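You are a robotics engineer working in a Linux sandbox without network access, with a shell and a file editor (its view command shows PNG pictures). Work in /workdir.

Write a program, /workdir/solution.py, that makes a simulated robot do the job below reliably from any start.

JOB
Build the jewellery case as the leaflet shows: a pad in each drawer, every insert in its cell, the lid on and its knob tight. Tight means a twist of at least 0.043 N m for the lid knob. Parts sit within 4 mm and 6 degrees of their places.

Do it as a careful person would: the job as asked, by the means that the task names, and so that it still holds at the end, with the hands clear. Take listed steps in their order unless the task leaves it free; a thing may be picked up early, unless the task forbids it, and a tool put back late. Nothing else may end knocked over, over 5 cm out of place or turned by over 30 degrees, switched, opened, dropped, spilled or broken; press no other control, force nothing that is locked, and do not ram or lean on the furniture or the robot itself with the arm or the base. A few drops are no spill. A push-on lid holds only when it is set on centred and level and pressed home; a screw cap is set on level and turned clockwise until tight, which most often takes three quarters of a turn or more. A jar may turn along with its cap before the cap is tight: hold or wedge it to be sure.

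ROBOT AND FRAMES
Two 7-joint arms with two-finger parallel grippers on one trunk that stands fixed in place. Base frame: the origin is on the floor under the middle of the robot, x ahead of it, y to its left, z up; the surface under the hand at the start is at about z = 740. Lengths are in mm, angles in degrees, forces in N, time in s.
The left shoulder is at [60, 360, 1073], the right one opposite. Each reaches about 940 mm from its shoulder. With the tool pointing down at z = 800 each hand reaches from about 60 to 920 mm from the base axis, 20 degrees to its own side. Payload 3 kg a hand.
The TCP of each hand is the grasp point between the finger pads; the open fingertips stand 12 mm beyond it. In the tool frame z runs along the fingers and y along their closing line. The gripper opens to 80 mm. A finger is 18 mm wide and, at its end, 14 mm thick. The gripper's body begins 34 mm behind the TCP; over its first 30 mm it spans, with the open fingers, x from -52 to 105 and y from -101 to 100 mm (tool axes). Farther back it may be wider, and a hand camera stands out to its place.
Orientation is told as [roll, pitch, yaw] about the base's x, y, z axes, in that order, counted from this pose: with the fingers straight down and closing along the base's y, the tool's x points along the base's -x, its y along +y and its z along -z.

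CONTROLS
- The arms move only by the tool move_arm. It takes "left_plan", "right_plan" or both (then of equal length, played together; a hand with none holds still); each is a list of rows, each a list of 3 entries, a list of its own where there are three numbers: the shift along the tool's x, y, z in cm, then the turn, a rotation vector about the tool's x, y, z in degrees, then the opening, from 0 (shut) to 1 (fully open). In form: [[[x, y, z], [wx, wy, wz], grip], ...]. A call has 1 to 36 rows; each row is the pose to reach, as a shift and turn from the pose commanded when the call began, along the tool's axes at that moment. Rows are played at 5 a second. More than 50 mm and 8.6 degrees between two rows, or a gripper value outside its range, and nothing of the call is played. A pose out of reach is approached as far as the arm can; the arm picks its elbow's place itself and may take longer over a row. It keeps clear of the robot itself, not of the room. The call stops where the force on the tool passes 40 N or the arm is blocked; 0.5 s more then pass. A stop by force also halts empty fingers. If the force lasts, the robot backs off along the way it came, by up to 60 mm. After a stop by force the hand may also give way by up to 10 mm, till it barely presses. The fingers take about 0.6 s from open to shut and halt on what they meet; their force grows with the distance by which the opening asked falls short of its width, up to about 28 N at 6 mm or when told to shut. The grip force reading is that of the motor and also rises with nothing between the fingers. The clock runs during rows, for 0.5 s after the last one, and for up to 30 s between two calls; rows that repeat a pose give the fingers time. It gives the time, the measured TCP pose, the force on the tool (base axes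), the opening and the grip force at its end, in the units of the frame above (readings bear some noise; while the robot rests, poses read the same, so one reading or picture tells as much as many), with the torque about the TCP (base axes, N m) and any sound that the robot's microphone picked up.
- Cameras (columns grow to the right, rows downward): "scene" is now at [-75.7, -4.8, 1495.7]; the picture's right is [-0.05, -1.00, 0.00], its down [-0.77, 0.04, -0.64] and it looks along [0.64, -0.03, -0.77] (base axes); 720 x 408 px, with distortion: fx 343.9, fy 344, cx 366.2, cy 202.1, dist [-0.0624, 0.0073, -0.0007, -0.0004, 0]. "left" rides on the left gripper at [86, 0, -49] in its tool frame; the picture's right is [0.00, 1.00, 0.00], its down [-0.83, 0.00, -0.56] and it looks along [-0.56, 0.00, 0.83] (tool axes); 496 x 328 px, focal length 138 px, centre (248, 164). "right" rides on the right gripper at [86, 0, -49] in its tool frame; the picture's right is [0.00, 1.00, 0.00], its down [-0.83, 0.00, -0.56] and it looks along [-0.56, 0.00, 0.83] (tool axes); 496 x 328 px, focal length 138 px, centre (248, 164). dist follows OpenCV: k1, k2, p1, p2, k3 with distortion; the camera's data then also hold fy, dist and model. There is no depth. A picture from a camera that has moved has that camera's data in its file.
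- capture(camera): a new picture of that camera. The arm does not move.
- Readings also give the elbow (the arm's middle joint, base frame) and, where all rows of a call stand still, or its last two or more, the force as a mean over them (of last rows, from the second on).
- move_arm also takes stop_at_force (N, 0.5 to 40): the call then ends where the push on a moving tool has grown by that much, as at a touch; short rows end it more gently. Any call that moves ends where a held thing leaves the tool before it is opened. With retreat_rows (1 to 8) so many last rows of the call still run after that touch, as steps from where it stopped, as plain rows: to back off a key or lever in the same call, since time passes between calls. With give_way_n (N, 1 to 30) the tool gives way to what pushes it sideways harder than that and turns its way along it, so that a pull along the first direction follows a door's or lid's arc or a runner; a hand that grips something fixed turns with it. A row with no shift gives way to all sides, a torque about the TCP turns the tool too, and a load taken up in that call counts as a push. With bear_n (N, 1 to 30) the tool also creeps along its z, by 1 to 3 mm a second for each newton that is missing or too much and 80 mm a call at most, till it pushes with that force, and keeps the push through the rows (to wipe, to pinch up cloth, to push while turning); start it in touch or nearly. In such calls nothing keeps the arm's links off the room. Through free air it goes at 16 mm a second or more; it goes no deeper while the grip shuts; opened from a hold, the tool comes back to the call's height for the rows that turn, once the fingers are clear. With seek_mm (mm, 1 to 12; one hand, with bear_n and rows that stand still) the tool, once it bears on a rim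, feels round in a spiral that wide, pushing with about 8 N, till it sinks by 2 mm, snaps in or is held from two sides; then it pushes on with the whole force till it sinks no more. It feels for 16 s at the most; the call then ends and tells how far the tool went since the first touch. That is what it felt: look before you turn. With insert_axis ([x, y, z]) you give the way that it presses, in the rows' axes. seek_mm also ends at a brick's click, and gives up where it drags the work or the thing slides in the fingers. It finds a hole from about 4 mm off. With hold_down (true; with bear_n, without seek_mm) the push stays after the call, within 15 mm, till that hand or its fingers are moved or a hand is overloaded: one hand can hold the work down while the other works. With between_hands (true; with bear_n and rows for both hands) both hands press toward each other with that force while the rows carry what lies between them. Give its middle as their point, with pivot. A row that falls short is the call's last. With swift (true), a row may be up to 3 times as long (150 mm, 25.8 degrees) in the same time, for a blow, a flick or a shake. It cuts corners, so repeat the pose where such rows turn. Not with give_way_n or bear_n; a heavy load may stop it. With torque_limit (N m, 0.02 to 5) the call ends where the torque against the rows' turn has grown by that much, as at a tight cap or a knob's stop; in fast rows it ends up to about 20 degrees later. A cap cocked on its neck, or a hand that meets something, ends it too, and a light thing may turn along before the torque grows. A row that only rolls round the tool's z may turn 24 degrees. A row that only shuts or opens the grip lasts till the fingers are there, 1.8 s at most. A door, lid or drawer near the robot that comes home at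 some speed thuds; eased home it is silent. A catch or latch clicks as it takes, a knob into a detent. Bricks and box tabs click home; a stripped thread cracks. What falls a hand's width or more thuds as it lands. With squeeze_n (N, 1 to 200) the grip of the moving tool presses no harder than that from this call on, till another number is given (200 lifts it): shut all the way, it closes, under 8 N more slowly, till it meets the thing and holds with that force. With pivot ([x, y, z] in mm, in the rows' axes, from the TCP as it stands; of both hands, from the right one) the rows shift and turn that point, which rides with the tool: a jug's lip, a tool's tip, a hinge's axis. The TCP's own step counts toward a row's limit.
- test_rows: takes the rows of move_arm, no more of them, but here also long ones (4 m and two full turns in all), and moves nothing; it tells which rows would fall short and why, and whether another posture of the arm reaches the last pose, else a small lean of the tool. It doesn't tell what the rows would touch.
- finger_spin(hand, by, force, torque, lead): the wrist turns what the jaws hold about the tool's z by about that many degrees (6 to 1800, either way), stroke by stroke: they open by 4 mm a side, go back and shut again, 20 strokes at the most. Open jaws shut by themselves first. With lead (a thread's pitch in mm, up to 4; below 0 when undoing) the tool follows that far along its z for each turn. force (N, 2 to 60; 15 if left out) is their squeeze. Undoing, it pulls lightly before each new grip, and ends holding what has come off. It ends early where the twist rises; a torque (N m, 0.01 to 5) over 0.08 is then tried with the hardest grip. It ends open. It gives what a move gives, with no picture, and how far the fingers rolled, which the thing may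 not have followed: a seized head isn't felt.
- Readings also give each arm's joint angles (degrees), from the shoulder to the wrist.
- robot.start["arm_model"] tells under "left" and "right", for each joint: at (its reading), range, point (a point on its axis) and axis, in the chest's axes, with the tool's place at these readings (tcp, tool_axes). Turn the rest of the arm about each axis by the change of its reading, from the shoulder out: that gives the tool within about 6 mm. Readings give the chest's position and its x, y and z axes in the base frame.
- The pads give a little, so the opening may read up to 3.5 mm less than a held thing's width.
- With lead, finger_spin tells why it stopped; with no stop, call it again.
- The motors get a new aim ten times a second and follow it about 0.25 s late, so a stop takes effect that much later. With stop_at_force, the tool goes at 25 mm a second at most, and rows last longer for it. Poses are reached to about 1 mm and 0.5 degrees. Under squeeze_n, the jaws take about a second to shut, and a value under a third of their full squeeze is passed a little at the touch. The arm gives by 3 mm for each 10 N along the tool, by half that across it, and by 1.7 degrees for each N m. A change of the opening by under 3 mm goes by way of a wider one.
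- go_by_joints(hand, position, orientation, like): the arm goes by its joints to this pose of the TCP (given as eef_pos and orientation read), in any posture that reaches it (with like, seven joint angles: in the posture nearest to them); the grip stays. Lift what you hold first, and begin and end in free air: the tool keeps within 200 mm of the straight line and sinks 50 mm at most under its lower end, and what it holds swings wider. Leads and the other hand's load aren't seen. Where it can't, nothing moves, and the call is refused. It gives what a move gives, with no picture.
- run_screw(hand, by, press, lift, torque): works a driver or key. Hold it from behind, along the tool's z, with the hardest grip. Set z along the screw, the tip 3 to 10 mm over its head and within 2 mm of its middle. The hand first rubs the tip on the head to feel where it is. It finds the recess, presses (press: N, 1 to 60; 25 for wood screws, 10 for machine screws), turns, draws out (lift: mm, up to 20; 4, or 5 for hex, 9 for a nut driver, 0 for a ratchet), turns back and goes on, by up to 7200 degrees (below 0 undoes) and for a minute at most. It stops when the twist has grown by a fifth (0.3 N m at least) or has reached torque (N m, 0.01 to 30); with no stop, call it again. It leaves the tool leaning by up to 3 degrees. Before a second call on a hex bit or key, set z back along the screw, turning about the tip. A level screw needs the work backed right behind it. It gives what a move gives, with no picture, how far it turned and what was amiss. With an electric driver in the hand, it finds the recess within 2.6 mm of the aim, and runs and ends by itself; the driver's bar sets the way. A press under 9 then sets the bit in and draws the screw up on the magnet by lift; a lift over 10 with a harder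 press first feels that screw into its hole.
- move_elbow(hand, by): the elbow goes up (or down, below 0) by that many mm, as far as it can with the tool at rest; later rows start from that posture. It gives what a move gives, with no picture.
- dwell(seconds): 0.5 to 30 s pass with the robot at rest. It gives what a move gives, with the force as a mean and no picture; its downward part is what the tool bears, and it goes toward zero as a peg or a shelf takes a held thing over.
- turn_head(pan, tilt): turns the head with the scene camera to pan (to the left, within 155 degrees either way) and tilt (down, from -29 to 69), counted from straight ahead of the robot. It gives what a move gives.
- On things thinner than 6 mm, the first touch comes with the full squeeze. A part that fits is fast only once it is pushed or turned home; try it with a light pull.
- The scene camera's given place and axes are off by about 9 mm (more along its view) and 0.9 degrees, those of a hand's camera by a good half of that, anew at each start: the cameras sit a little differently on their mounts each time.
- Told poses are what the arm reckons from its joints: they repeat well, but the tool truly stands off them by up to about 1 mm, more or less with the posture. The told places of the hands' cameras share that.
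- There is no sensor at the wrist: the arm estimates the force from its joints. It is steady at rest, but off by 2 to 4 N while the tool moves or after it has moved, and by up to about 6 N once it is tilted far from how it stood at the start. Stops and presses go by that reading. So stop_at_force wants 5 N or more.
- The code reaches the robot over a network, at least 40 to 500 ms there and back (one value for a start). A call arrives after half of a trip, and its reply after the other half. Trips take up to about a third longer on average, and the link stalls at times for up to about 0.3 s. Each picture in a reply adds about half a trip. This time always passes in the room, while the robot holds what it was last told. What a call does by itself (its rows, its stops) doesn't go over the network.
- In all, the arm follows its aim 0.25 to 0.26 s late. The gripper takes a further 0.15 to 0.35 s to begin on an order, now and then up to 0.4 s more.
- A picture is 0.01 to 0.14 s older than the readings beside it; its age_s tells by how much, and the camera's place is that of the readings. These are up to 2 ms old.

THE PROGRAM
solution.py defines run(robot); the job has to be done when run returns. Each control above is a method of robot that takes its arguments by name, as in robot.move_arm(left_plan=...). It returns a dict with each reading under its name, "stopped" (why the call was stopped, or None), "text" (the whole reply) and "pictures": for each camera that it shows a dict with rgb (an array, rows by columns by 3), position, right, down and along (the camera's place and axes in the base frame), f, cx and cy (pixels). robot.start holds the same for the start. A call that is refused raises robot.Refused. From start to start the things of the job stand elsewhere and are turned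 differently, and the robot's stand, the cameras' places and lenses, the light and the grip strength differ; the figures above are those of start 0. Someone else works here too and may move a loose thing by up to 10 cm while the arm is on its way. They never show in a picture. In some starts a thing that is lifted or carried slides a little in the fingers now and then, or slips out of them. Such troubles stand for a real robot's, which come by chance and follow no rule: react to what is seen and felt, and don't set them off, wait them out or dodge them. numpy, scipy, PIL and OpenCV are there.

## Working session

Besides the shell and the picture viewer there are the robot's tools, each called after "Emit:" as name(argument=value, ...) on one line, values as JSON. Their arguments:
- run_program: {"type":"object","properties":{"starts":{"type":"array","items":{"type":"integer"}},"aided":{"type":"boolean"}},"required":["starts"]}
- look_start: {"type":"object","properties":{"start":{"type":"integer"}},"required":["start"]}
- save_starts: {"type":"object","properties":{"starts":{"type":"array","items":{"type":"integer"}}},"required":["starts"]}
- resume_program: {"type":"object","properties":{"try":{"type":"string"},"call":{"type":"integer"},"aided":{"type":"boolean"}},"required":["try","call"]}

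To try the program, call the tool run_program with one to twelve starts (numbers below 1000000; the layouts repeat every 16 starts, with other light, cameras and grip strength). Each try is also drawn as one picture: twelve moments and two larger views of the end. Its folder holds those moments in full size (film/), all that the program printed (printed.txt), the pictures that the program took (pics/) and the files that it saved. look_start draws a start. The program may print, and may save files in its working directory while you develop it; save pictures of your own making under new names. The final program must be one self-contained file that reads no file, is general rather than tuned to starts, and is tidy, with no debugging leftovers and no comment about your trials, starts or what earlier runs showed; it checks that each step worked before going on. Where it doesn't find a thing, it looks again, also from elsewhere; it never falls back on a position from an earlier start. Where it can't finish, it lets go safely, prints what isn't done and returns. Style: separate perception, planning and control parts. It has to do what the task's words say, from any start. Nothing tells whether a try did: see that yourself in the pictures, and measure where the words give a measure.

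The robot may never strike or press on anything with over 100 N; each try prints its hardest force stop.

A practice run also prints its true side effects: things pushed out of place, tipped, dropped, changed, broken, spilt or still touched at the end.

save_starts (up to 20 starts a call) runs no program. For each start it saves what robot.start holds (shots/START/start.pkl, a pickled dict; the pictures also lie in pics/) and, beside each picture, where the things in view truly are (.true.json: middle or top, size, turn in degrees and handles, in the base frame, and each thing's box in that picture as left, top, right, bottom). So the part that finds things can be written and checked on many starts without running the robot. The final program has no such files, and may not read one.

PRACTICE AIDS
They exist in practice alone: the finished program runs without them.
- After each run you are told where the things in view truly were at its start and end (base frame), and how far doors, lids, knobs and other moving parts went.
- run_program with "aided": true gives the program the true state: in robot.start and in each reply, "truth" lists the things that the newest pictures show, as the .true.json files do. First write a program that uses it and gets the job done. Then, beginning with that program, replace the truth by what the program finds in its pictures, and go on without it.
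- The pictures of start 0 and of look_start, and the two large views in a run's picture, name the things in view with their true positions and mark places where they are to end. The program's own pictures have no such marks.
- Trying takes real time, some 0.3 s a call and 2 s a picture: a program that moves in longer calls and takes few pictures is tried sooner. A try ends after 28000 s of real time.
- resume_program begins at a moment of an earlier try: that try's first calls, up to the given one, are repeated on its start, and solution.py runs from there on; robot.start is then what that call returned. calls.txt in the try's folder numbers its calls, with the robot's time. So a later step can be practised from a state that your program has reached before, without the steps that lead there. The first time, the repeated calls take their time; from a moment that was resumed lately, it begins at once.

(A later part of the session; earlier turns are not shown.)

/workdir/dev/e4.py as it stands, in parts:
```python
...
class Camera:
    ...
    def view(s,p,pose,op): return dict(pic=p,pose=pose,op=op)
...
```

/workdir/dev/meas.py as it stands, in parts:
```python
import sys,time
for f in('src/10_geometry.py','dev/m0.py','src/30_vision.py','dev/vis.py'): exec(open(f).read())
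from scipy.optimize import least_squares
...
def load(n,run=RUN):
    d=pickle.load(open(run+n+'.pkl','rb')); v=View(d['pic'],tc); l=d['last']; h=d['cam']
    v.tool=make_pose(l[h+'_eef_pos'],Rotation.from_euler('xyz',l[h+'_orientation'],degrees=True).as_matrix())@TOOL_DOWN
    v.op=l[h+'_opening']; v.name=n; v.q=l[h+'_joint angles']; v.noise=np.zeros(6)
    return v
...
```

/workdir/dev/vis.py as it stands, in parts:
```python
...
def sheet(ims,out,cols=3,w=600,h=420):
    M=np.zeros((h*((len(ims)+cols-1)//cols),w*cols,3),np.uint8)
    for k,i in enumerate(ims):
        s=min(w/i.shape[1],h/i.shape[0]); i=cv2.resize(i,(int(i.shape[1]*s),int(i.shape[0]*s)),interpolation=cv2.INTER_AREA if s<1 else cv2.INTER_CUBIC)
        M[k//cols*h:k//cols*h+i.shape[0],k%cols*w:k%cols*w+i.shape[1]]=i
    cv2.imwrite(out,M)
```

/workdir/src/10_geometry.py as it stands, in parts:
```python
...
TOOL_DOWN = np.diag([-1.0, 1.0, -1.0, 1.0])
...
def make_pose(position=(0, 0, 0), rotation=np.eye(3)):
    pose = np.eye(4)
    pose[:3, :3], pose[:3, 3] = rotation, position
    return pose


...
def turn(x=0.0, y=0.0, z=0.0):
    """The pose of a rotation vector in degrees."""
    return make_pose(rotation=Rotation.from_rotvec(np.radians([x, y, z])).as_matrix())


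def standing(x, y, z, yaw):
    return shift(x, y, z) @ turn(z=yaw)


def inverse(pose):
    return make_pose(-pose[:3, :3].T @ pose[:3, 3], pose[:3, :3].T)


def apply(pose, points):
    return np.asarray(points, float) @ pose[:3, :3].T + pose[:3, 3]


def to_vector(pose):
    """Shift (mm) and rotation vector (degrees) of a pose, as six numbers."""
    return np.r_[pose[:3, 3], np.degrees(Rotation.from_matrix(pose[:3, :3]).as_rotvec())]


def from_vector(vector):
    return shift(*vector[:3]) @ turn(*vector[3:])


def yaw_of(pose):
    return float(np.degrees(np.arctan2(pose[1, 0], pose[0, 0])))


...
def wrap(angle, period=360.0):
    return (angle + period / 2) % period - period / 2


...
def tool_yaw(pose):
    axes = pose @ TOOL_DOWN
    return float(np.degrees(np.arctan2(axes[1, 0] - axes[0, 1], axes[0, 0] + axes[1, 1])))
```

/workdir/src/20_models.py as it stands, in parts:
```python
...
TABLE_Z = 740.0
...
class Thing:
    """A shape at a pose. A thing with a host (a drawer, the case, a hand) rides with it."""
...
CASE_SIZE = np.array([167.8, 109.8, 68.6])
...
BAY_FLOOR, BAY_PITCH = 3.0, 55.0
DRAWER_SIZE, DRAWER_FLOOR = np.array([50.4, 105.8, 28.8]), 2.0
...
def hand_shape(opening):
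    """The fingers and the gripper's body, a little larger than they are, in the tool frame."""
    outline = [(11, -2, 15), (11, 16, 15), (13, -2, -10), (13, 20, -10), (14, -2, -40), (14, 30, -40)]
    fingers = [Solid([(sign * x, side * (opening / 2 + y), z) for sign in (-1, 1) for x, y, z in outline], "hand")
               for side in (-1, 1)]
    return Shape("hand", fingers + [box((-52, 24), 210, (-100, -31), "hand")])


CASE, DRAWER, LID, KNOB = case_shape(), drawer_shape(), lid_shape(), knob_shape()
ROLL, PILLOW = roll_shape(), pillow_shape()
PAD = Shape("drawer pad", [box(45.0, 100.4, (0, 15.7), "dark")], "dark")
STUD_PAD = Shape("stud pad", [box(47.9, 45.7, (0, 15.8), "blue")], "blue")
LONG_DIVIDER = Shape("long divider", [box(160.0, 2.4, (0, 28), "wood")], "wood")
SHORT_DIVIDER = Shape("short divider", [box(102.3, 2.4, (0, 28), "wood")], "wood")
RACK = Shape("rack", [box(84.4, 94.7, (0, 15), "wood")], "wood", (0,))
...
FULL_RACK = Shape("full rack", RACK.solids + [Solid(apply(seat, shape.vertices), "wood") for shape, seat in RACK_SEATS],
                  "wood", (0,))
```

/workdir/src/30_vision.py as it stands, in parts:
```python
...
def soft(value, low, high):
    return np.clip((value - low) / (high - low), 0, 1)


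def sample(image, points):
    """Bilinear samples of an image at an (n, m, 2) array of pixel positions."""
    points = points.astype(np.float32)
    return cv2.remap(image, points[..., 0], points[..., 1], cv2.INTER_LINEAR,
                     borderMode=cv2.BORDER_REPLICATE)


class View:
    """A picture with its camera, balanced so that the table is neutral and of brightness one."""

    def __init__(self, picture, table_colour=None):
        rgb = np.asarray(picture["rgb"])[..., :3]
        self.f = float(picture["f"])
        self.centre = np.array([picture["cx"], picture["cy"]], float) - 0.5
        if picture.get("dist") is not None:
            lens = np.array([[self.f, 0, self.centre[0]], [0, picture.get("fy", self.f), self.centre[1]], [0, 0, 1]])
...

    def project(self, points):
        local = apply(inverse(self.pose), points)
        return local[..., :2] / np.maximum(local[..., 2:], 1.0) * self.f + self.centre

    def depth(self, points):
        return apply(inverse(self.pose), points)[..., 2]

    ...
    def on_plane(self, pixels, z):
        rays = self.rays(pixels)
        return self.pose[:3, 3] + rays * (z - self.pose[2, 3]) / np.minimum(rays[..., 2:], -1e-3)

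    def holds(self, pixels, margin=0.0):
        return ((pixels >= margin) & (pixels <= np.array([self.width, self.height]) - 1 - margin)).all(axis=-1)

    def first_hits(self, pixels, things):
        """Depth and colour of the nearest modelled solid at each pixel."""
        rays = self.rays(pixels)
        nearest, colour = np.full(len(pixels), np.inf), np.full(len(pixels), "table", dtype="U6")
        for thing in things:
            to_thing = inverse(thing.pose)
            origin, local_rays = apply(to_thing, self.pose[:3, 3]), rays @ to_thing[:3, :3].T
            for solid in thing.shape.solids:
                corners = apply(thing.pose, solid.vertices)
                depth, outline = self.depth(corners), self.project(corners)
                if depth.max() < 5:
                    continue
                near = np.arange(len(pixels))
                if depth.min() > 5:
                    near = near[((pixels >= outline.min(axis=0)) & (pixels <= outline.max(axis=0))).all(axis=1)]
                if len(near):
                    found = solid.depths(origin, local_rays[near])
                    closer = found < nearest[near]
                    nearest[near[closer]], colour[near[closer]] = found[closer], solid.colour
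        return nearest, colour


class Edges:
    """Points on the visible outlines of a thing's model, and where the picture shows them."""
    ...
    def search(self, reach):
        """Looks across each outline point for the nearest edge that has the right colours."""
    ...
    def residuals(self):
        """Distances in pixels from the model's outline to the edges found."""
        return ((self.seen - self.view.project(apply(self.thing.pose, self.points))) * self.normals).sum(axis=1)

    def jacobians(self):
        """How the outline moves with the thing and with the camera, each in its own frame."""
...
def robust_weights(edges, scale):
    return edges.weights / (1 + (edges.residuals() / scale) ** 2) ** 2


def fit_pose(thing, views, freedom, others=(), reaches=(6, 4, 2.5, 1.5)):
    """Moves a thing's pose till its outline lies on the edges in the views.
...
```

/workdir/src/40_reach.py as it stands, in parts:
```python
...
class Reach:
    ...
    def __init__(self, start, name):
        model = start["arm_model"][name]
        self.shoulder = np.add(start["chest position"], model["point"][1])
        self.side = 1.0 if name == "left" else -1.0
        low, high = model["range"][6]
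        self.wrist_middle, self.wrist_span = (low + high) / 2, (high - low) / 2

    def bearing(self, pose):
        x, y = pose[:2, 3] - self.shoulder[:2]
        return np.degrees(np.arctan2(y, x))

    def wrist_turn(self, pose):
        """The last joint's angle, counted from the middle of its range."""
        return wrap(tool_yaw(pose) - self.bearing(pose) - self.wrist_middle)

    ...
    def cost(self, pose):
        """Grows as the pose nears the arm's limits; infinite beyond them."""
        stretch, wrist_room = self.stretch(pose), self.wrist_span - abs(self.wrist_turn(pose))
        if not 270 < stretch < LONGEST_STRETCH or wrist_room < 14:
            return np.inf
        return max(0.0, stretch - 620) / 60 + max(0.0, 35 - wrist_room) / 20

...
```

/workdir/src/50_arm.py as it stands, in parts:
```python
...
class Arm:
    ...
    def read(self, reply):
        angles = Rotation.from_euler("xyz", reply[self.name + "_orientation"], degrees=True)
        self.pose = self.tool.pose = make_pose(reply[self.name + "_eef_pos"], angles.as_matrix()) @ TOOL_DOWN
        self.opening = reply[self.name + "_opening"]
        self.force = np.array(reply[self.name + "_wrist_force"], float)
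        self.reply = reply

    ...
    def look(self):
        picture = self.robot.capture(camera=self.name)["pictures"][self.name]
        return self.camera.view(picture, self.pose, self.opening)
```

```bash
cd /workdir; python - <<'E'
import re
s=open('src/40_reach.py').read()
s=s.replace('''        low, high = model["range"][6]
        self.wrist_middle, self.wrist_span = (low + high) / 2, (high - low) / 2
''','''        low, high = model["range"][6]
        sense = -np.sign(np.dot(model["axis"][6], model["tool_axes"][2]))
        self.wrist_middle, self.wrist_span = sense * (low + high) / 2, (high - low) / 2
''')
s=s.replace('''        stretch, wrist_room = self.stretch(pose), self.wrist_span - abs(self.wrist_turn(pose))
        if not 270 < stretch''','''        sideways_lean = np.degrees(np.arcsin((turn(z=-self.bearing(pose)) @ pose)[1, 2]))
        wrist_room = self.wrist_span - abs(self.wrist_turn(pose)) - 1.3 * abs(sideways_lean)
        stretch = self.stretch(pose)
        if not 225 < stretch''')
open('src/40_reach.py','w').write(s)
s=open('src/30_vision.py').read()
a=s.index('class View:'); b=s.index('    def project(self')
s=s[:a]+'''def told_pose(picture):
    axes = np.array([picture["right"], picture["down"], picture["along"]], float).T
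    return make_pose(picture["position"], Rotation.from_matrix(axes).as_matrix())


class Camera:
    """A hand's camera: how it sits on the tool and how it renders the table."""

    def __init__(self, picture, tool):
        self.told_mount = inverse(tool) @ told_pose(picture)
        self.mount = self.told_mount
        self.table_colour = None


class View:
    """A picture with its camera, balanced so that the table is neutral and of brightness one."""

    def __init__(self, picture, camera, tool, opening):
        rgb = np.asarray(picture["rgb"], np.float32)[..., :3]
        self.camera, self.f = camera, float(picture["f"])
        self.centre = np.array([picture["cx"], picture["cy"]], float) - 0.5
        self.tool = make_pose(tool[:3, 3], (told_pose(picture) @ inverse(camera.told_mount))[:3, :3])
        self.hand = [Thing(hand_shape(opening), self.tool)]
        self.height, self.width = rgb.shape[:2]
        self.image = (rgb / self._table_colour(rgb)).astype(np.float32)
        smooth = cv2.GaussianBlur(self.image, (0, 0), 0.6)
        self.gradients = [cv2.Scharr(smooth, cv2.CV_32F, *d, scale=1 / 32) for d in ((1, 0), (0, 1))]
        red, green, blue = np.moveaxis(smooth, 2, 0)
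        self.brightness = smooth.mean(axis=2)
        redness = (red - green) / (red + green + 0.08)
        warmth = (green - blue) / (green + blue + 0.08)
        self.colours = {
            "red": soft(redness, 0.10, 0.24) * soft(-warmth, -0.08, -0.02),
            "wood": soft((red - blue) / (red + blue + 0.08), 0.10, 0.20) * soft(warmth, 0.02, 0.07),
            "blue": soft((blue - red) / (blue + red + 0.08), 0.18, 0.32),
            "dark": soft(-smooth.max(axis=2), -0.45, -0.28) * soft(-np.abs(redness), -0.25, -0.13)
            * soft((red - blue) / (blue + red + 0.08), -0.3, -0.15),
        }

    @property
    def pose(self):
        return self.tool @ self.camera.mount

    def _table_colour(self, rgb):
        """The most common light colour of the pixels that look at the table."""
        rows, columns = np.mgrid[0:int(self.height * 0.7):3, 0:self.width:3]
        pixels = rgb[rows, columns].reshape(-1, 3) + 1.0
        if self.camera.table_colour is None:
            x, y, _ = self.on_plane(np.c_[columns.ravel(), rows.ravel()], TABLE_Z).T
            self.camera.table_colour = np.median(pixels[(x > 450) & (x < 800) & (np.abs(y) < 350)], axis=0)
        ratio = np.log(pixels / self.camera.table_colour)
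        alike = (np.ptp(ratio, axis=1) < 0.1) & (np.abs(ratio[:, 1]) < 0.6)
        return np.median(pixels[alike], axis=0) if alike.sum() > 200 else self.camera.table_colour

'''+s[b:]
open('src/30_vision.py','w').write(s)
s=open('src/50_arm.py').read()
s=s.replace('return self.camera.view(picture, self.pose, self.opening)','return View(picture, self.camera, self.pose, self.opening)')
open('src/50_arm.py','w').write(s)
s=pickle=None
import pickle
st=pickle.load(open('shots/3/start.pkl','rb')); print(st['arm_model']['right']['axis'][6],st['arm_model']['right']['range'],st['arm_model']['right']['tool_axes'])
E
cat > dev/lib.py <<'E'
import sys,time,glob,json,pickle,os
for f in sorted(glob.glob('/workdir/src/*.py')): exec(compile(open(f).read(),f,'exec'))
exec(open('/workdir/dev/vis.py').read())
def rd(r,n):
    return make_pose(r[n+'_eef_pos'],Rotation.from_euler('xyz',r[n+'_orientation'],degrees=True).as_matrix())@TOOL_DOWN
def survey(s,run='006'):
    d=pickle.load(open(glob.glob(f'/workdir/runs/{run}*_start{s}/survey.pkl')[0],'rb')); st=d['start']
    cams={n:Camera(st['pictures'][n],rd(st,n)) for n in('left','right')}
    vs=[]
    for v in sorted(d['views'],key=lambda v:abs(tool_yaw(v['pose']))+abs(v['pose'][1,3])/100):
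        w=View(v['pic'],cams[v['arm']],v['pose'],v['op']); w.raw=v; vs.append(w)
    return vs,cams,st
def truth(s):
    return json.load(open(glob.glob(f'/workdir/shots/{s%16}/pics/*scene.true.json')[0]))['things']
E
cat > tmp/t3.py <<'E'
exec(open('/workdir/dev/lib.py').read())
ims=[]
for s in map(int,sys.argv[1:]):
    vs,cams,st=survey(s)
    X,Y=np.meshgrid(np.arange(1000,250,-2.5),np.arange(750,-850,-2.5),indexing='ij')
    for z in(10,):
        acc=0;W=0
        for v in vs:
            P=np.stack([X,Y,X*0+740+z],-1); px=v.project(P)
            m=np.ones((v.height,v.width),np.float32)
            rr,cc=np.mgrid[0:v.height:4,0:v.width:4]
            m=cv2.resize((v.first_hits(np.c_[cc.ravel(),rr.ravel()]+1.5,v.hand)[1]!='hand').reshape(rr.shape).astype(np.float32),(v.width,v.height))
            d=P-v.pose[:3,3]; c=-d[...,2]/np.linalg.norm(d,axis=2)
            w=v.holds(px,2)*(sample(m,px)>.9)*c**4*(v.depth(P)>10)
            acc=acc+sample(v.image,px)*w[...,None];W=W+w
        ims.append(np.clip(acc/(W[...,None]+1e-6)*150,0,255).astype(np.uint8)[:,:,::-1])
sheet(ims,'tmp/a.png',2,900,430)
E
python tmp/t3.py 0 1 2 4 6 7
```

```text
[-0.0009, -0.0003, -1.0] [[-164.0, 164.0], [-99.0, 99.0], [-164.0, 164.0], [6.0, 174.0], [-164.0, 164.0], [-33.0, 179.0], [-209.0, 119.0]] [[-1.0, -0.0005, 0.0009], [-0.0005, 1.0, -0.0003], [-0.0009, -0.0003, -1.0]]
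```

View /workdir/tmp/a.png

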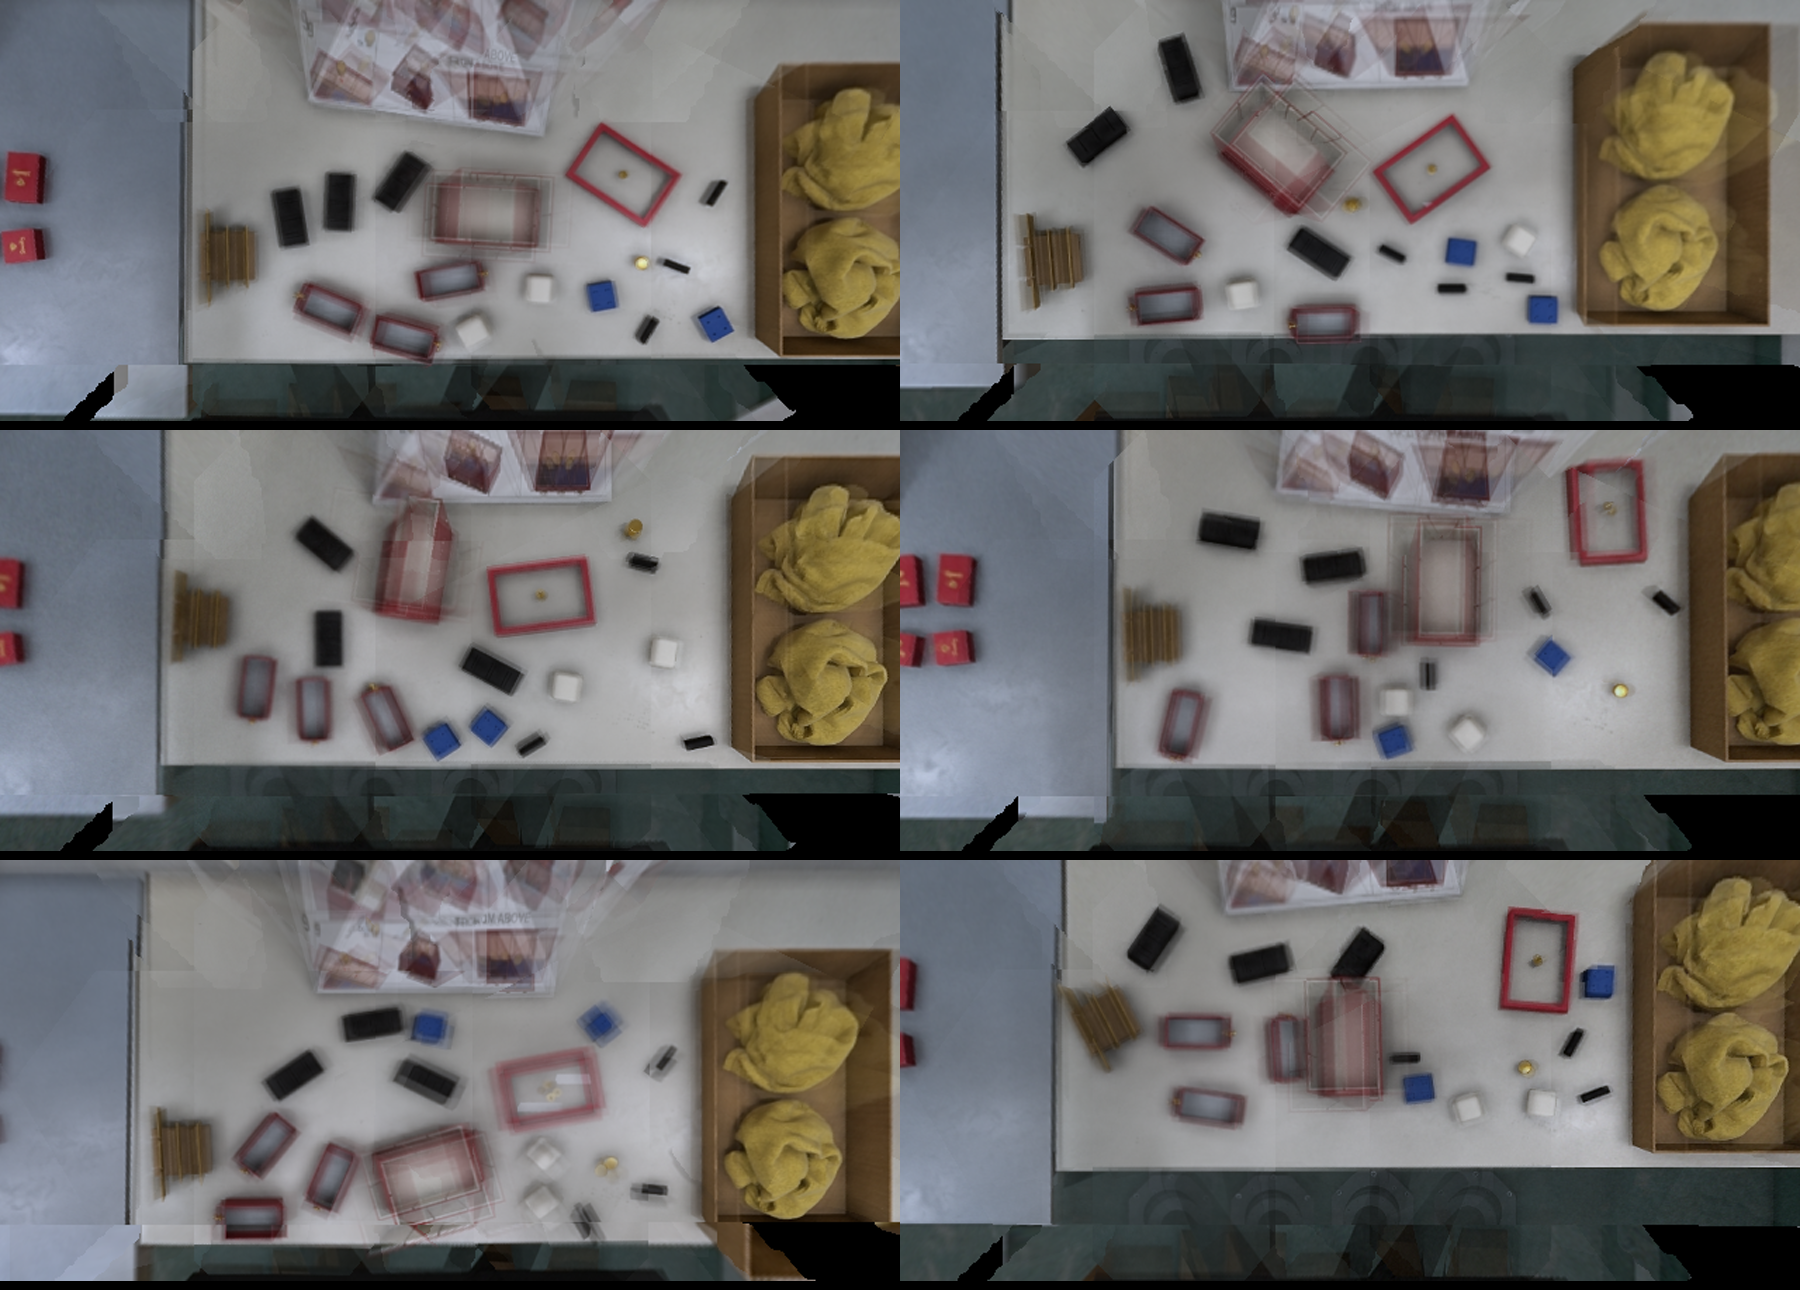

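```bash
cd /workdir; cat > src/35_find.py <<'E'


class Grid:
    """Square cells over a patch of the table; rows run along x, columns along y."""

    def __init__(self, low, high, cell=2.5):
        self.low, self.cell = np.asarray(low, float), cell
        self.x, self.y = np.meshgrid(np.arange(low[0], high[0], cell), np.arange(low[1], high[1], cell), indexing="ij")

    def cells(self, points):
        index = np.rint((np.asarray(points)[..., :2] - self.low) / self.cell).astype(int)
        return index[..., 0].clip(0, self.x.shape[0] - 1), index[..., 1].clip(0, self.x.shape[1] - 1)

    def paint(self, image, points, value=1):
        """Fills the convex hull of the points."""
        hull = cv2.convexHull(np.rint((points[:, 1::-1] - self.low[::-1]) / self.cell * 16).astype(np.int32))
        return cv2.fillConvexPoly(image, hull, value, shift=4)

    def overhead(self, views, height, layer, hidden_by=()):
        """The mean of a layer of the views on the level at that height, and how well each cell is seen."""
        points = np.dstack([self.x, self.y, np.full_like(self.x, TABLE_Z + height)])
        total, weight = 0.0, 1e-6
        for view in views:
            pixels, rays = view.project(points), points - view.pose[:3, 3]
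            steepness = (rays[..., 2] ** 2 / (rays ** 2).sum(axis=2)) ** 2
            seen = steepness * view.holds(pixels, 2) * sample(view.unhidden(hidden_by), pixels)
            total, weight = total + seen * sample(layer(view), pixels), weight + seen
        return (total / weight).astype(np.float32), weight


WHOLE_TABLE = Grid((250, -850), (1050, 750))


def stencil(shape, yaw, cell):
    """A kernel that gives the mean over a shape's coloured top less the mean over a band around it."""
    half = (np.ceil(shape.radius / cell) + 7) * cell
    grid = Grid((-half, -half), (half + cell / 2, half + cell / 2), cell)
    top = np.zeros(grid.x.shape, np.uint8)
    for solid in shape.solids:
        if solid.colour == shape.colour:
            grid.paint(top, apply(turn(z=yaw), solid.vertices))
    distance = ndimage.distance_transform_edt(top == 0) * cell
    band = (distance > 3) & (distance <= 12)
    return (top / top.sum() - band / band.sum()).astype(np.float32)


def candidates(shape, views, grid, count, hidden_by=()):
    """The poses on the table at which the views' colours look most like the shape, with their scores."""
    height = max(solid.vertices[:, 2].max() for solid in shape.solids if solid.colour == shape.colour)
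    picture, weight = grid.overhead(views, height - 5, lambda view: view.layer(shape.colour), hidden_by)
    period = 360 if shape is FULL_RACK else 360 // max(len(shape.symmetry), 2)
    yaws = np.arange(0, period, min(12, 500 / shape.radius))
    scores = np.array([cv2.filter2D(picture, -1, stencil(shape, yaw, grid.cell)) for yaw in yaws])
    best = scores.max(axis=0) * (weight > 0.03)
    peaks = np.argwhere((best == ndimage.maximum_filter(best, 9)) & (best > 0.08))
    peaks = sorted(map(tuple, peaks), key=lambda cell: -best[cell])[:count]
    return [(best[cell], standing(grid.x[cell], grid.y[cell], TABLE_Z, yaws[scores[:, cell[0], cell[1]].argmax()]))
            for cell in peaks]


def best_views(thing, views, count):
    """The views that show a thing whole and from nearest."""
    middle = thing.position + (0, 0, thing.shape.height / 2)
    around = middle + 0.7 * thing.shape.radius * np.array([(0, 0, 0), (1, 0, 0), (-1, 0, 0), (0, 1, 0), (0, -1, 0)])

    def worth(view):
        pixels = view.project(around)
        shown = (view.holds(pixels, 2) * sample(view.unhidden(), pixels[None])[0]).mean()
        return (shown - 0.5) / np.linalg.norm(view.pose[:3, 3] - middle)

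    return sorted([view for view in views if worth(view) > 0], key=worth, reverse=True)[:count]


def footprint(thing):
    """The smallest rectangle round a thing, seen from above."""
    return cv2.minAreaRect(apply(thing.pose, thing.shape.vertices)[:, :2].astype(np.float32))


def overlap(a, b):
    """The share of the smaller thing's footprint that the other one covers."""
    first, second = footprint(a), footprint(b)
    _, common = cv2.rotatedRectangleIntersection(first, second)
    if common is None:
        return 0.0
    return cv2.contourArea(cv2.convexHull(common)) / min(np.prod(first[1]), np.prod(second[1]))


def face_the_right_way(thing, views):
    """Turns a drawer or the case round if the views show its knob or its bays at the other end."""
    def mean_at(points, layer, side):
        values = []
        for view in views:
            pixels = view.project(apply(thing.pose, points))
            eye = apply(inverse(thing.pose), view.pose[:3, 3]) - np.mean(points, axis=0)
            if view.holds(pixels, 2).all() and sample(view.unhidden(), pixels[None]).min() > 0.9:
                values.append((np.median(sample(layer(view), pixels[None])), side * eye[1] / np.linalg.norm(eye)))
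        return np.array(values).reshape(-1, 2).T

    signs = []
    for side in (-1, 1):
        if thing.shape is DRAWER:
            head = [(x, side * (DRAWER_SIZE[1] / 2 + 8), 16) for x in (-2, 0, 2)]
            brass, facing = mean_at(head, lambda view: view.colours["wood"], side)
            signs.append(np.average(np.r_[brass, 0], weights=np.r_[soft(facing, -0.3, 0.1), 0.1]))
        elif thing.shape is CASE:
            spots = [bay * BAY_PITCH + x for bay in (-1, 0, 1) for x in (-14, 0, 14)]
            (bays, facing), (wall, _) = (mean_at([(x, side * CASE_SIZE[1] / 2, z) for x in spots],
                                                 lambda view: view.image[..., 0], side) for z in (26, 47))
            count = min(len(bays), len(wall))
            shade = np.log((wall[:count] + 0.02) / (bays[:count] + 0.02))
            signs.append(np.average(np.r_[shade, 0.25], weights=np.r_[soft(facing[:count], 0.15, 0.5), 0.05]))
    if signs and signs[1] > signs[0]:
        thing.pose = thing.pose @ turn(z=180)
    return signs


ON_TABLE = np.array([30, 30, 0, 0, 0, 30.0])


def find(wanted, views, grid, known=(), least=0.1, log=None):
    """Finds things of the wanted shapes (one for each entry) that stand on the table beside the known ones."""
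    found, known = [], list(known)
    for shape in sorted(set(wanted), key=lambda shape: -shape.size.prod()):
        tall = [thing for thing in known + found if thing.shape is CASE]
        rated = []
        for score, pose in candidates(shape, views, grid, 2 * wanted.count(shape) + 5, tall):
            thing = Thing(shape, pose)
            chosen = best_views(thing, views, 4)
            if chosen and all(overlap(thing, other) < 0.3 for other in known + found):
                support = fit_pose(thing, chosen, ON_TABLE, tall, (4, 2.5, 1.5))
                rated.append((score * support, thing))
                if log is not None: log.append((shape.name, score, support, thing))
        for quality, thing in sorted(rated, key=lambda pair: -pair[0]):
            missing = wanted.count(shape) - sum(other.shape is shape for other in found)
            if missing and quality > least and all(overlap(thing, other) < 0.2 for other in known + found):
                face_the_right_way(thing, views)
                found.append(thing)
    return found


def calibrate(things, views, reaches):
    """Adjusts the cameras' mounts and the things' places together till all the views agree."""
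    cameras = list(dict.fromkeys(view.camera for view in views))
    first_camera = 3 * len(things)
    spread = np.r_[np.tile([30.0, 30, 30], len(things)), np.tile([6, 6, 6, 0.6, 0.6, 0.6], len(cameras))]
    tall = [thing for thing in things if thing.shape.height > 25]
    for reach in reaches:
        sets = [(index, Edges(view, thing, tall).search(reach))
                for index, thing in enumerate(things) for view in best_views(thing, views, 7)]
        for scale in (reach, reach / 2, reach / 3):
            offsets = [to_vector(inverse(camera.told_mount) @ camera.mount) for camera in cameras]
            normal, pull = np.diag(1 / spread ** 2), -np.concatenate([np.zeros(first_camera)] + offsets) / spread ** 2
            for index, edges in sets:
                with_thing, with_camera = edges.jacobians()
                rate, weights = np.c_[with_thing[:, [0, 1, 5]], with_camera], robust_weights(edges, scale)
                columns = np.r_[3 * index + np.arange(3), first_camera + 6 * cameras.index(edges.view.camera) + np.arange(6)]
                normal[np.ix_(columns, columns)] += (rate.T * weights) @ rate
                pull[columns] += (rate.T * weights) @ edges.residuals()
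            step = np.linalg.solve(normal, pull)
            for thing, (x, y, yaw) in zip(things, step[:first_camera].reshape(-1, 3)):
                thing.pose = thing.pose @ standing(x, y, 0, yaw)
            for camera, change in zip(cameras, step[first_camera:].reshape(-1, 6)):
                camera.mount = camera.mount @ from_vector(change)
    return np.average([edges.support() for _, edges in sets], weights=[len(edges.points) for _, edges in sets])
E
python - <<'E'
s=open('/workdir/src/30_vision.py').read()
s=s.replace('''    def first_hits(self''','''    def layer(self, colour):
        """How much each pixel has that colour. A pillow has the table's hue and only stands out as lighter."""
        if colour != "pillow":
            return self.colours[colour]
        plain = 1 - np.max(list(self.colours.values()), axis=0)
        around = cv2.GaussianBlur(self.brightness * plain, (0, 0), 16) / (cv2.GaussianBlur(plain, (0, 0), 16) + 1e-3)
        neutral = soft(-np.abs(self.image[..., 2] - self.image[..., 0]) / (self.brightness + 0.05), -0.2, -0.1)
        lighter = soft(self.brightness / (around + 0.01), 0.85, 1.3)
        return (plain * neutral * (lighter - 0.33) + 0.33).astype(np.float32)

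    def unhidden(self, things=()):
        """One where neither the hand nor any of the things covers the picture."""
        if self.beside_hand is None:
            rows, columns = np.mgrid[0:self.height:4, 0:self.width:4] + 1.5
            free = np.isinf(self.first_hits(np.c_[columns.ravel(), rows.ravel()], self.hand)[0])
            self.beside_hand = cv2.resize(free.reshape(rows.shape).astype(np.float32), (self.width, self.height))
        mask = self.beside_hand.copy()
        for thing in things:
            corners = apply(thing.pose, thing.shape.vertices)
            if self.depth(corners).min() > 5:
                outline = cv2.convexHull(np.rint(self.project(corners)).astype(np.int32))
                cv2.polylines(cv2.fillConvexPoly(mask, outline, 0), [outline], True, 0, 3)
        return mask

    def first_hits(self''')
s=s.replace('''        self.hand = [Thing(hand_shape(opening), self.tool)]
''','''        self.hand, self.beside_hand = [Thing(hand_shape(opening), self.tool)], None
''')
open('/workdir/src/30_vision.py','w').write(s)
E
cat > tmp/t4.py <<'E'
exec(open('/workdir/dev/lib.py').read())
PARTS=[CASE,LID,KNOB,FULL_RACK]+[DRAWER,PAD,ROLL]*3+[STUD_PAD,PILLOW]*2
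NM={'jewellery case':'case','small drawer':'drawer','short divider':'full rack'}
for s in map(int,sys.argv[1:]):
    vs,cams,st=survey(s); t0=time.time()
    th=find([LID]+[DRAWER,PAD]*3+[STUD_PAD]*2,vs,WHOLE_TABLE,least=0.04); t1=time.time()
    q=calibrate(th,vs,(6,4,2.5)); t2=time.time()
    log=[];th2=find(PARTS,vs,WHOLE_TABLE,log=log); t3=time.time()
    q2=calibrate(th2,vs,(2.5,1.5)); t4=time.time()
    print('start',s,len(th),len(th2),round(q,2),round(q2,2),np.diff([t0,t1,t2,t3,t4]).round(1),[to_vector(inverse(c.told_mount)@c.mount) for c in cams.values()])
    o=''
    for n in dict.fromkeys(l[0] for l in log):
        a=[l for l in log if l[0]==n]; g=[l for l in a if l[3] in th2]; b=[l for l in a if l[3] not in th2 and all(overlap(l[3],x[3])<.2 for x in g)]
        f=lambda l:'%.2f*%.2f'%l[1:3]
        o+=f" {n[:6]} {f(min(g,key=lambda l:l[1]*l[2])) if g else None}/{f(max(b,key=lambda l:l[1]*l[2])) if b else '-'}"
    print(o); o=''
    for t in truth(s):
        n=NM.get(t['name'],t['name']); c=[x for x in th2 if x.shape.name==n]
        if not c: continue
        P=lambda x:apply(x.pose,(0,-5.35 if n=='drawer' else 0,0))[:2]
        x=min(c,key=lambda x:np.linalg.norm(P(x)-t['centre'][:2])); e=P(x)-t['centre'][:2]; a=wrap(yaw_of(x.pose)-t['yaw'],360/len(x.shape.symmetry))
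        if n=='full rack' and 28<np.linalg.norm(e)<36: continue
        if np.abs(e).max()>1.2 or abs(a)>1.5: o+=f' {n} {e.round(1)} {a:.1f};'
    print('  ERR',o,'case',np.round(face_the_right_way(th2[0],vs),2),'dr',[np.round(face_the_right_way(x,vs),2).tolist() for x in th2 if x.shape is DRAWER])
    pickle.dump(([(x.shape.name,x.pose) for x in th2],{n:c.mount for n,c in cams.items()}),open(f'tmp/found{s}.pkl','wb'))
E
export OMP_NUM_THREADS=1; (python tmp/t4.py 0 1 2 3 > tmp/o1 2>&1 & python tmp/t4.py 4 5 6 7 > tmp/o2 2>&1; wait); cat tmp/o1 tmp/o2
```

```text
start 0 9 17 0.89 0.9 [2.5 0.7 5.5 1. ] [array([-4.8 ,  0.64,  2.11,  0.22,  0.16, -0.28]), array([ -2.38,   1.02, -11.62,  -0.21,   0.2 ,   0.11])]
 case 0.19*0.77/0.22*0.24 full r 0.71*0.87/0.33*0.11 lid 0.86*0.91/- drawer 0.45*0.83/0.29*0.23 drawer 0.89*1.00/0.25*0.28 watch  0.40*0.63/0.27*0.60 stud p 0.90*0.96/0.10*0.05 knob 0.57*0.78/0.62*0.39 ring r 0.58*0.90/0.61*0.69
  ERR  case [0.25 0.25] dr [[0.96, 0.0], [0.97, 0.01], [0.97, 0.0]]
start 1 9 17 0.92 0.89 [2.3 0.7 5.7 1.1] [array([-1.62,  1.25,  4.78, -0.17, -0.16,  0.2 ]), array([ 1.16, -1.58, -2.25, -0.01,  0.02, -0.12])]
 case 0.25*0.94/0.15*0.12 full r 0.69*0.24/0.46*0.28 lid 0.83*0.98/- drawer 0.56*0.88/0.29*0.17 drawer 0.83*0.99/0.36*0.41 watch  0.35*0.64/0.32*0.39 stud p 0.87*0.99/- knob 0.84*1.00/0.43*0.42 ring r 0.67*0.90/0.53*0.29
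  ERR  full rack [ 4.9 -4.1] 90.4; watch pillow [0.7 0.9] 89.2; watch pillow [ 0.8 -1.3] -1.2; case [0.71 0.11] dr [[0.94, 0.0], [0.97, 0.0], [0.97, 0.0]]
start 2 9 17 0.86 0.79 [2.5 0.8 5.5 1.1] [array([ 0.98,  4.35, -4.55,  0.26,  0.28, -0.11]), array([ 0.93,  4.54,  3.36,  0.06, -0.12,  0.  ])]
 case 0.25*0.88/0.16*0.16 full r 0.72*0.26/0.34*0.20 lid 0.85*0.99/- drawer 0.40*0.53/0.29*0.19 drawer 0.88*0.72/0.44*0.57 watch  0.31*0.75/0.30*0.36 stud p 0.89*0.84/- knob 0.82*1.00/0.63*0.28 ring r 0.87*1.00/-
  ERR  case [-1.2  0.1] 0.2; full rack [ 4.1 -5.3] -90.2; full rack [ 6.1 26.7] -90.2; watch pillow [-0.6  4.5] 89.6; stud pad [-1.2 -0.7] -88.2; case [0.93 0.08] dr [[0.97, 0.0], [0.86, 0.0], [0.8, 0.0]]
start 3 9 17 0.87 0.83 [2.3 0.8 5.4 1.1] [array([ 1.36, -4.73,  4.69, -0.29, -0.21,  0.01]), array([ 1.64, -2.83, -1.16,  0.32,  0.33, -0.61])]
 case 0.18*0.61/0.24*0.11 full r 0.71*0.85/0.43*0.26 lid 0.87*0.97/- drawer 0.43*0.67/0.25*0.10 drawer 0.90*1.00/0.35*0.37 watch  0.34*0.73/0.30*0.50 stud p 0.85*0.72/- knob 0.74*0.68/0.39*0.20 ring r 0.77*0.69/-
  ERR  drawer pad [-0.8  1.2] -0.1; ring roll [-0.1  0.4] -4.7; watch pillow [-1.1  1.9] 87.8; watch pillow [0.2 1.1] 89.8; case [0.7  0.11] dr [[0.45, 0.0], [0.78, 0.0], [0.9, 0.0]]
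start 4 9 17 0.9 0.88 [2.4 0.6 5.3 1. ] [array([ 2.22, -0.98,  5.53, -0.13,  0.37, -0.26]), array([ 3.3 ,  3.56,  3.42, -0.32,  0.1 ,  0.31])]
 case 0.25*0.88/0.19*0.16 full r 0.72*0.82/0.43*0.20 lid 0.74*0.96/- drawer 0.46*0.81/0.29*0.37 drawer 0.89*0.97/0.56*0.45 watch  0.41*0.83/0.31*0.49 stud p 0.91*0.96/- knob 0.58*0.97/0.69*0.40 ring r 0.71*1.00/-
  ERR  drawer [ 1.2 -1.4] -0.0; drawer pad [ 1.1 -2.2] 0.5; ring roll [ 1.1 -1.7] 1.7; watch pillow [0.9 0.4] -89.8; case [0.85 0.08] dr [[0.62, 0.0], [0.88, 0.0], [0.81, 0.0]]
start 5 9 17 0.92 0.88 [2.3 0.7 5.3 1. ] [array([-1.25, -2.69,  0.04, -0.33,  0.23, -0.2 ]), array([ 5.05, -3.13, -2.2 , -0.05, -0.15,  0.13])]
 case 0.23*0.83/0.23*0.14 full r 0.70*0.28/0.46*0.27 lid 0.84*0.97/- drawer 0.43*0.85/0.21*0.19 drawer 0.88*0.98/0.41*0.64 watch  0.37*0.67/0.32*0.45 stud p 0.85*1.00/- knob 0.84*0.98/0.58*0.40 ring r 0.73*0.79/0.54*0.43
  ERR  full rack [ 5.5 -4.2] -89.7; full rack [ 0.5 27.8] -89.7; watch pillow [-0.8 -0.3] -87.1; case [0.25 0.1 ] dr [[0.74, 0.0], [0.58, 0.0], [0.68, 0.0]]
start 6 8 17 0.91 0.89 [2.6 0.6 5.3 1.1] [array([-2.88, -4.82, -8.44, -0.68,  0.22, -0.48]), array([  2.71,  -7.33, -17.73,   0.13,  -0.23,   0.02])]
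 case 0.29*0.74/0.18*0.19 full r 0.69*0.88/0.47*0.29 lid 0.85*0.97/- drawer 0.45*0.81/0.26*0.17 drawer 0.89*0.98/0.30*0.17 watch  0.38*0.75/0.26*0.62 stud p 0.89*0.92/0.08*0.08 knob 0.87*0.96/0.41*0.23 ring r 0.76*0.86/-
  ERR  ring roll [0.1 0.3] -1.8; watch pillow [0.6 1.4] 89.4; case [1.02 0.25] dr [[0.94, 0.0], [0.85, 0.04], [0.79, 0.01]]
start 7 9 17 0.83 0.83 [2.2 0.6 5.3 1. ] [array([-4.98, -1.9 ,  5.17, -0.35,  0.16, -0.07]), array([ 2.33, -0.41,  0.79,  0.34,  0.06, -0.06])]
 case 0.27*0.61/0.17*0.13 full r 0.74*0.59/0.43*0.27 lid 0.84*0.93/- drawer 0.36*0.83/0.30*0.17 drawer 0.81*0.95/0.50*0.42 watch  0.32*0.54/0.29*0.40 stud p 0.86*0.99/- knob 0.79*0.91/0.61*0.25 ring r 0.77*1.00/-
  ERR  drawer pad [-1.3  0.5] 0.5; drawer [-1.4  0.3] -0.1; full rack [-0.5 -0.3] -179.6; ring roll [-0.7  1.3] -0.6; case [0.84 0.13] dr [[0.95, 0.0], [0.84, 0.0], [0.95, 0.0]]
```

```bash
cd /workdir; cat >> dev/lib.py <<'E'
SH={x.name:x for x in(CASE,LID,KNOB,FULL_RACK,DRAWER,PAD,ROLL,STUD_PAD,PILLOW,RACK,LONG_DIVIDER,SHORT_DIVIDER)}
def solved(s):
    vs,cams,st=survey(s); a,b=pickle.load(open(f'/workdir/tmp/found{s}.pkl','rb'))
    for n in cams: cams[n].mount=b[n]
    return vs,cams,st,[Thing(SH[n],p) for n,p in a]
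def g8(a,lo=0,hi=1): return cv2.cvtColor((soft(a,lo,hi)*255).astype(np.uint8)[::-1,::-1].copy(),cv2.COLOR_GRAY2BGR)
E
cat > tmp/t5.py <<'E'
exec(open('/workdir/dev/lib.py').read())
ims=[]
for s in map(int,sys.argv[1:]):
    vs,cams,st,th=solved(s); G=WHOLE_TABLE
    p,w=G.overhead(vs,21,lambda v:v.layer('pillow'),th[:1]); im=g8(p)
    for sc,pose in candidates(PILLOW,vs,G,5,th[:1]):
        i,j=G.cells(pose[:3,3]); cv2.putText(im,'%.2f'%sc,(int(im.shape[1]-j+12),int(im.shape[0]-i)),0,.4,(0,0,255))
    ims.append(im)
    p,w=G.overhead(vs,0,lambda v:np.log((v.image[...,2]+.02)/(v.image[...,0]+.02)),th); ims.append(g8(p,-.15,.15))
    p,w=G.overhead(vs,0,lambda v:v.brightness,th); ims.append(g8(p,0,1.5))
sheet(ims,'tmp/a.png',3,640,320)
E
python tmp/t5.py 0 2 6 7
```

```text
(no output)
```

View /workdir/tmp/a.png

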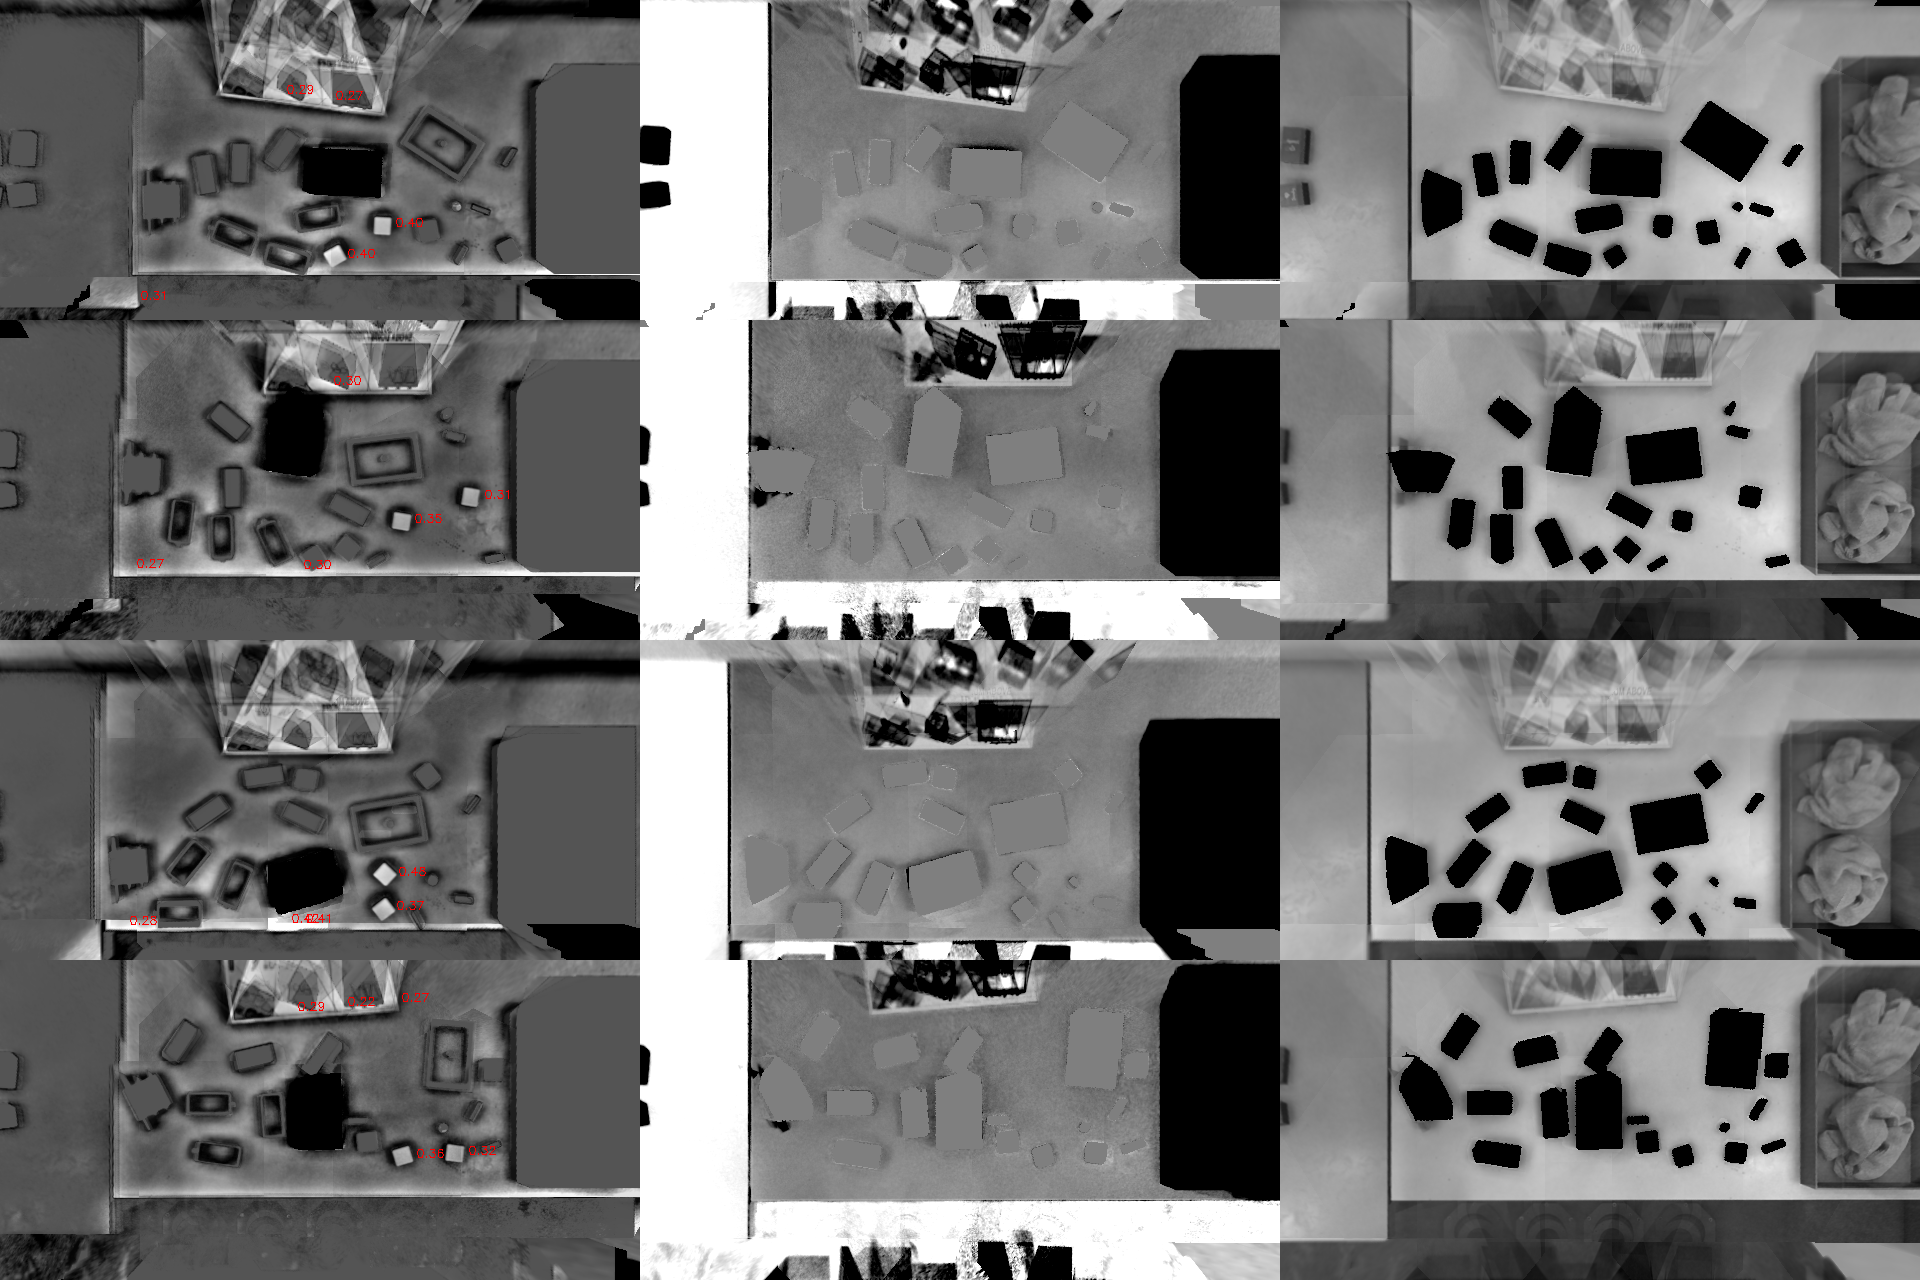

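```bash
cd /workdir; cat > tmp/t6.py <<'E'
exec(open('/workdir/dev/lib.py').read())
from scipy.optimize import minimize
for s in (0,6):
    vs,cams,st,th=solved(s)
    x0,y0,a0={0:(785,-10,7),6:(778,-20,0)}[s]
    def cost(p,ret=False):
        u,h=np.meshgrid(np.arange(-170,170,2.),np.arange(10,200,2.))
        P=apply(standing(p[0],y0,740,p[1]),np.dstack([h*np.sin(np.radians(p[2])),u,h*np.cos(np.radians(p[2]))]))
        L=[];W=[]
        for v in vs:
            px=v.project(P); L.append(sample(cv2.GaussianBlur(v.brightness,(0,0),1),px)); W.append(v.holds(px,2)*(sample(v.unhidden(th[:1]),px)>.9)*(v.depth(P)>10))
        L=np.array(L);W=np.array(W);m=(L*W).sum(0)/(W.sum(0)+1e-6)
        return (np.abs(L-m)*W).sum()/np.maximum(W.sum(0)-1,0).sum()
    best=min(((cost((x,a,l)),x,a,l) for x in np.arange(x0-15,x0+16,5) for a in np.arange(-9,10,3) for l in(10,15,20,25,30,35)))
    print(s,best,minimize(cost,best[1:],method='Nelder-Mead',options=dict(xatol=.2,fatol=1e-4)).x)
ims=[]
vs,cams,st,th=solved(1)
G=Grid((380,-900),(950,-400),1.5)
for z in(60,70,80,90,100,110):
    im=np.dstack([G.overhead(vs,z,lambda v:v.image[...,k].copy())[0] for k in(2,1,0)]); ims.append(np.clip(im*200,0,255).astype(np.uint8)[::-1,::-1].copy())
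sheet(ims,'tmp/a.png',6,320,380)
E
python tmp/t6.py
```

```text
0 (np.float64(0.07373552814646295), np.int64(790), np.int64(-6), 30) [791.15  -7.81  29.83]
6 (np.float64(0.06420862557001379), np.int64(768), np.int64(0), 30) [771.23   0.    29.35]
```

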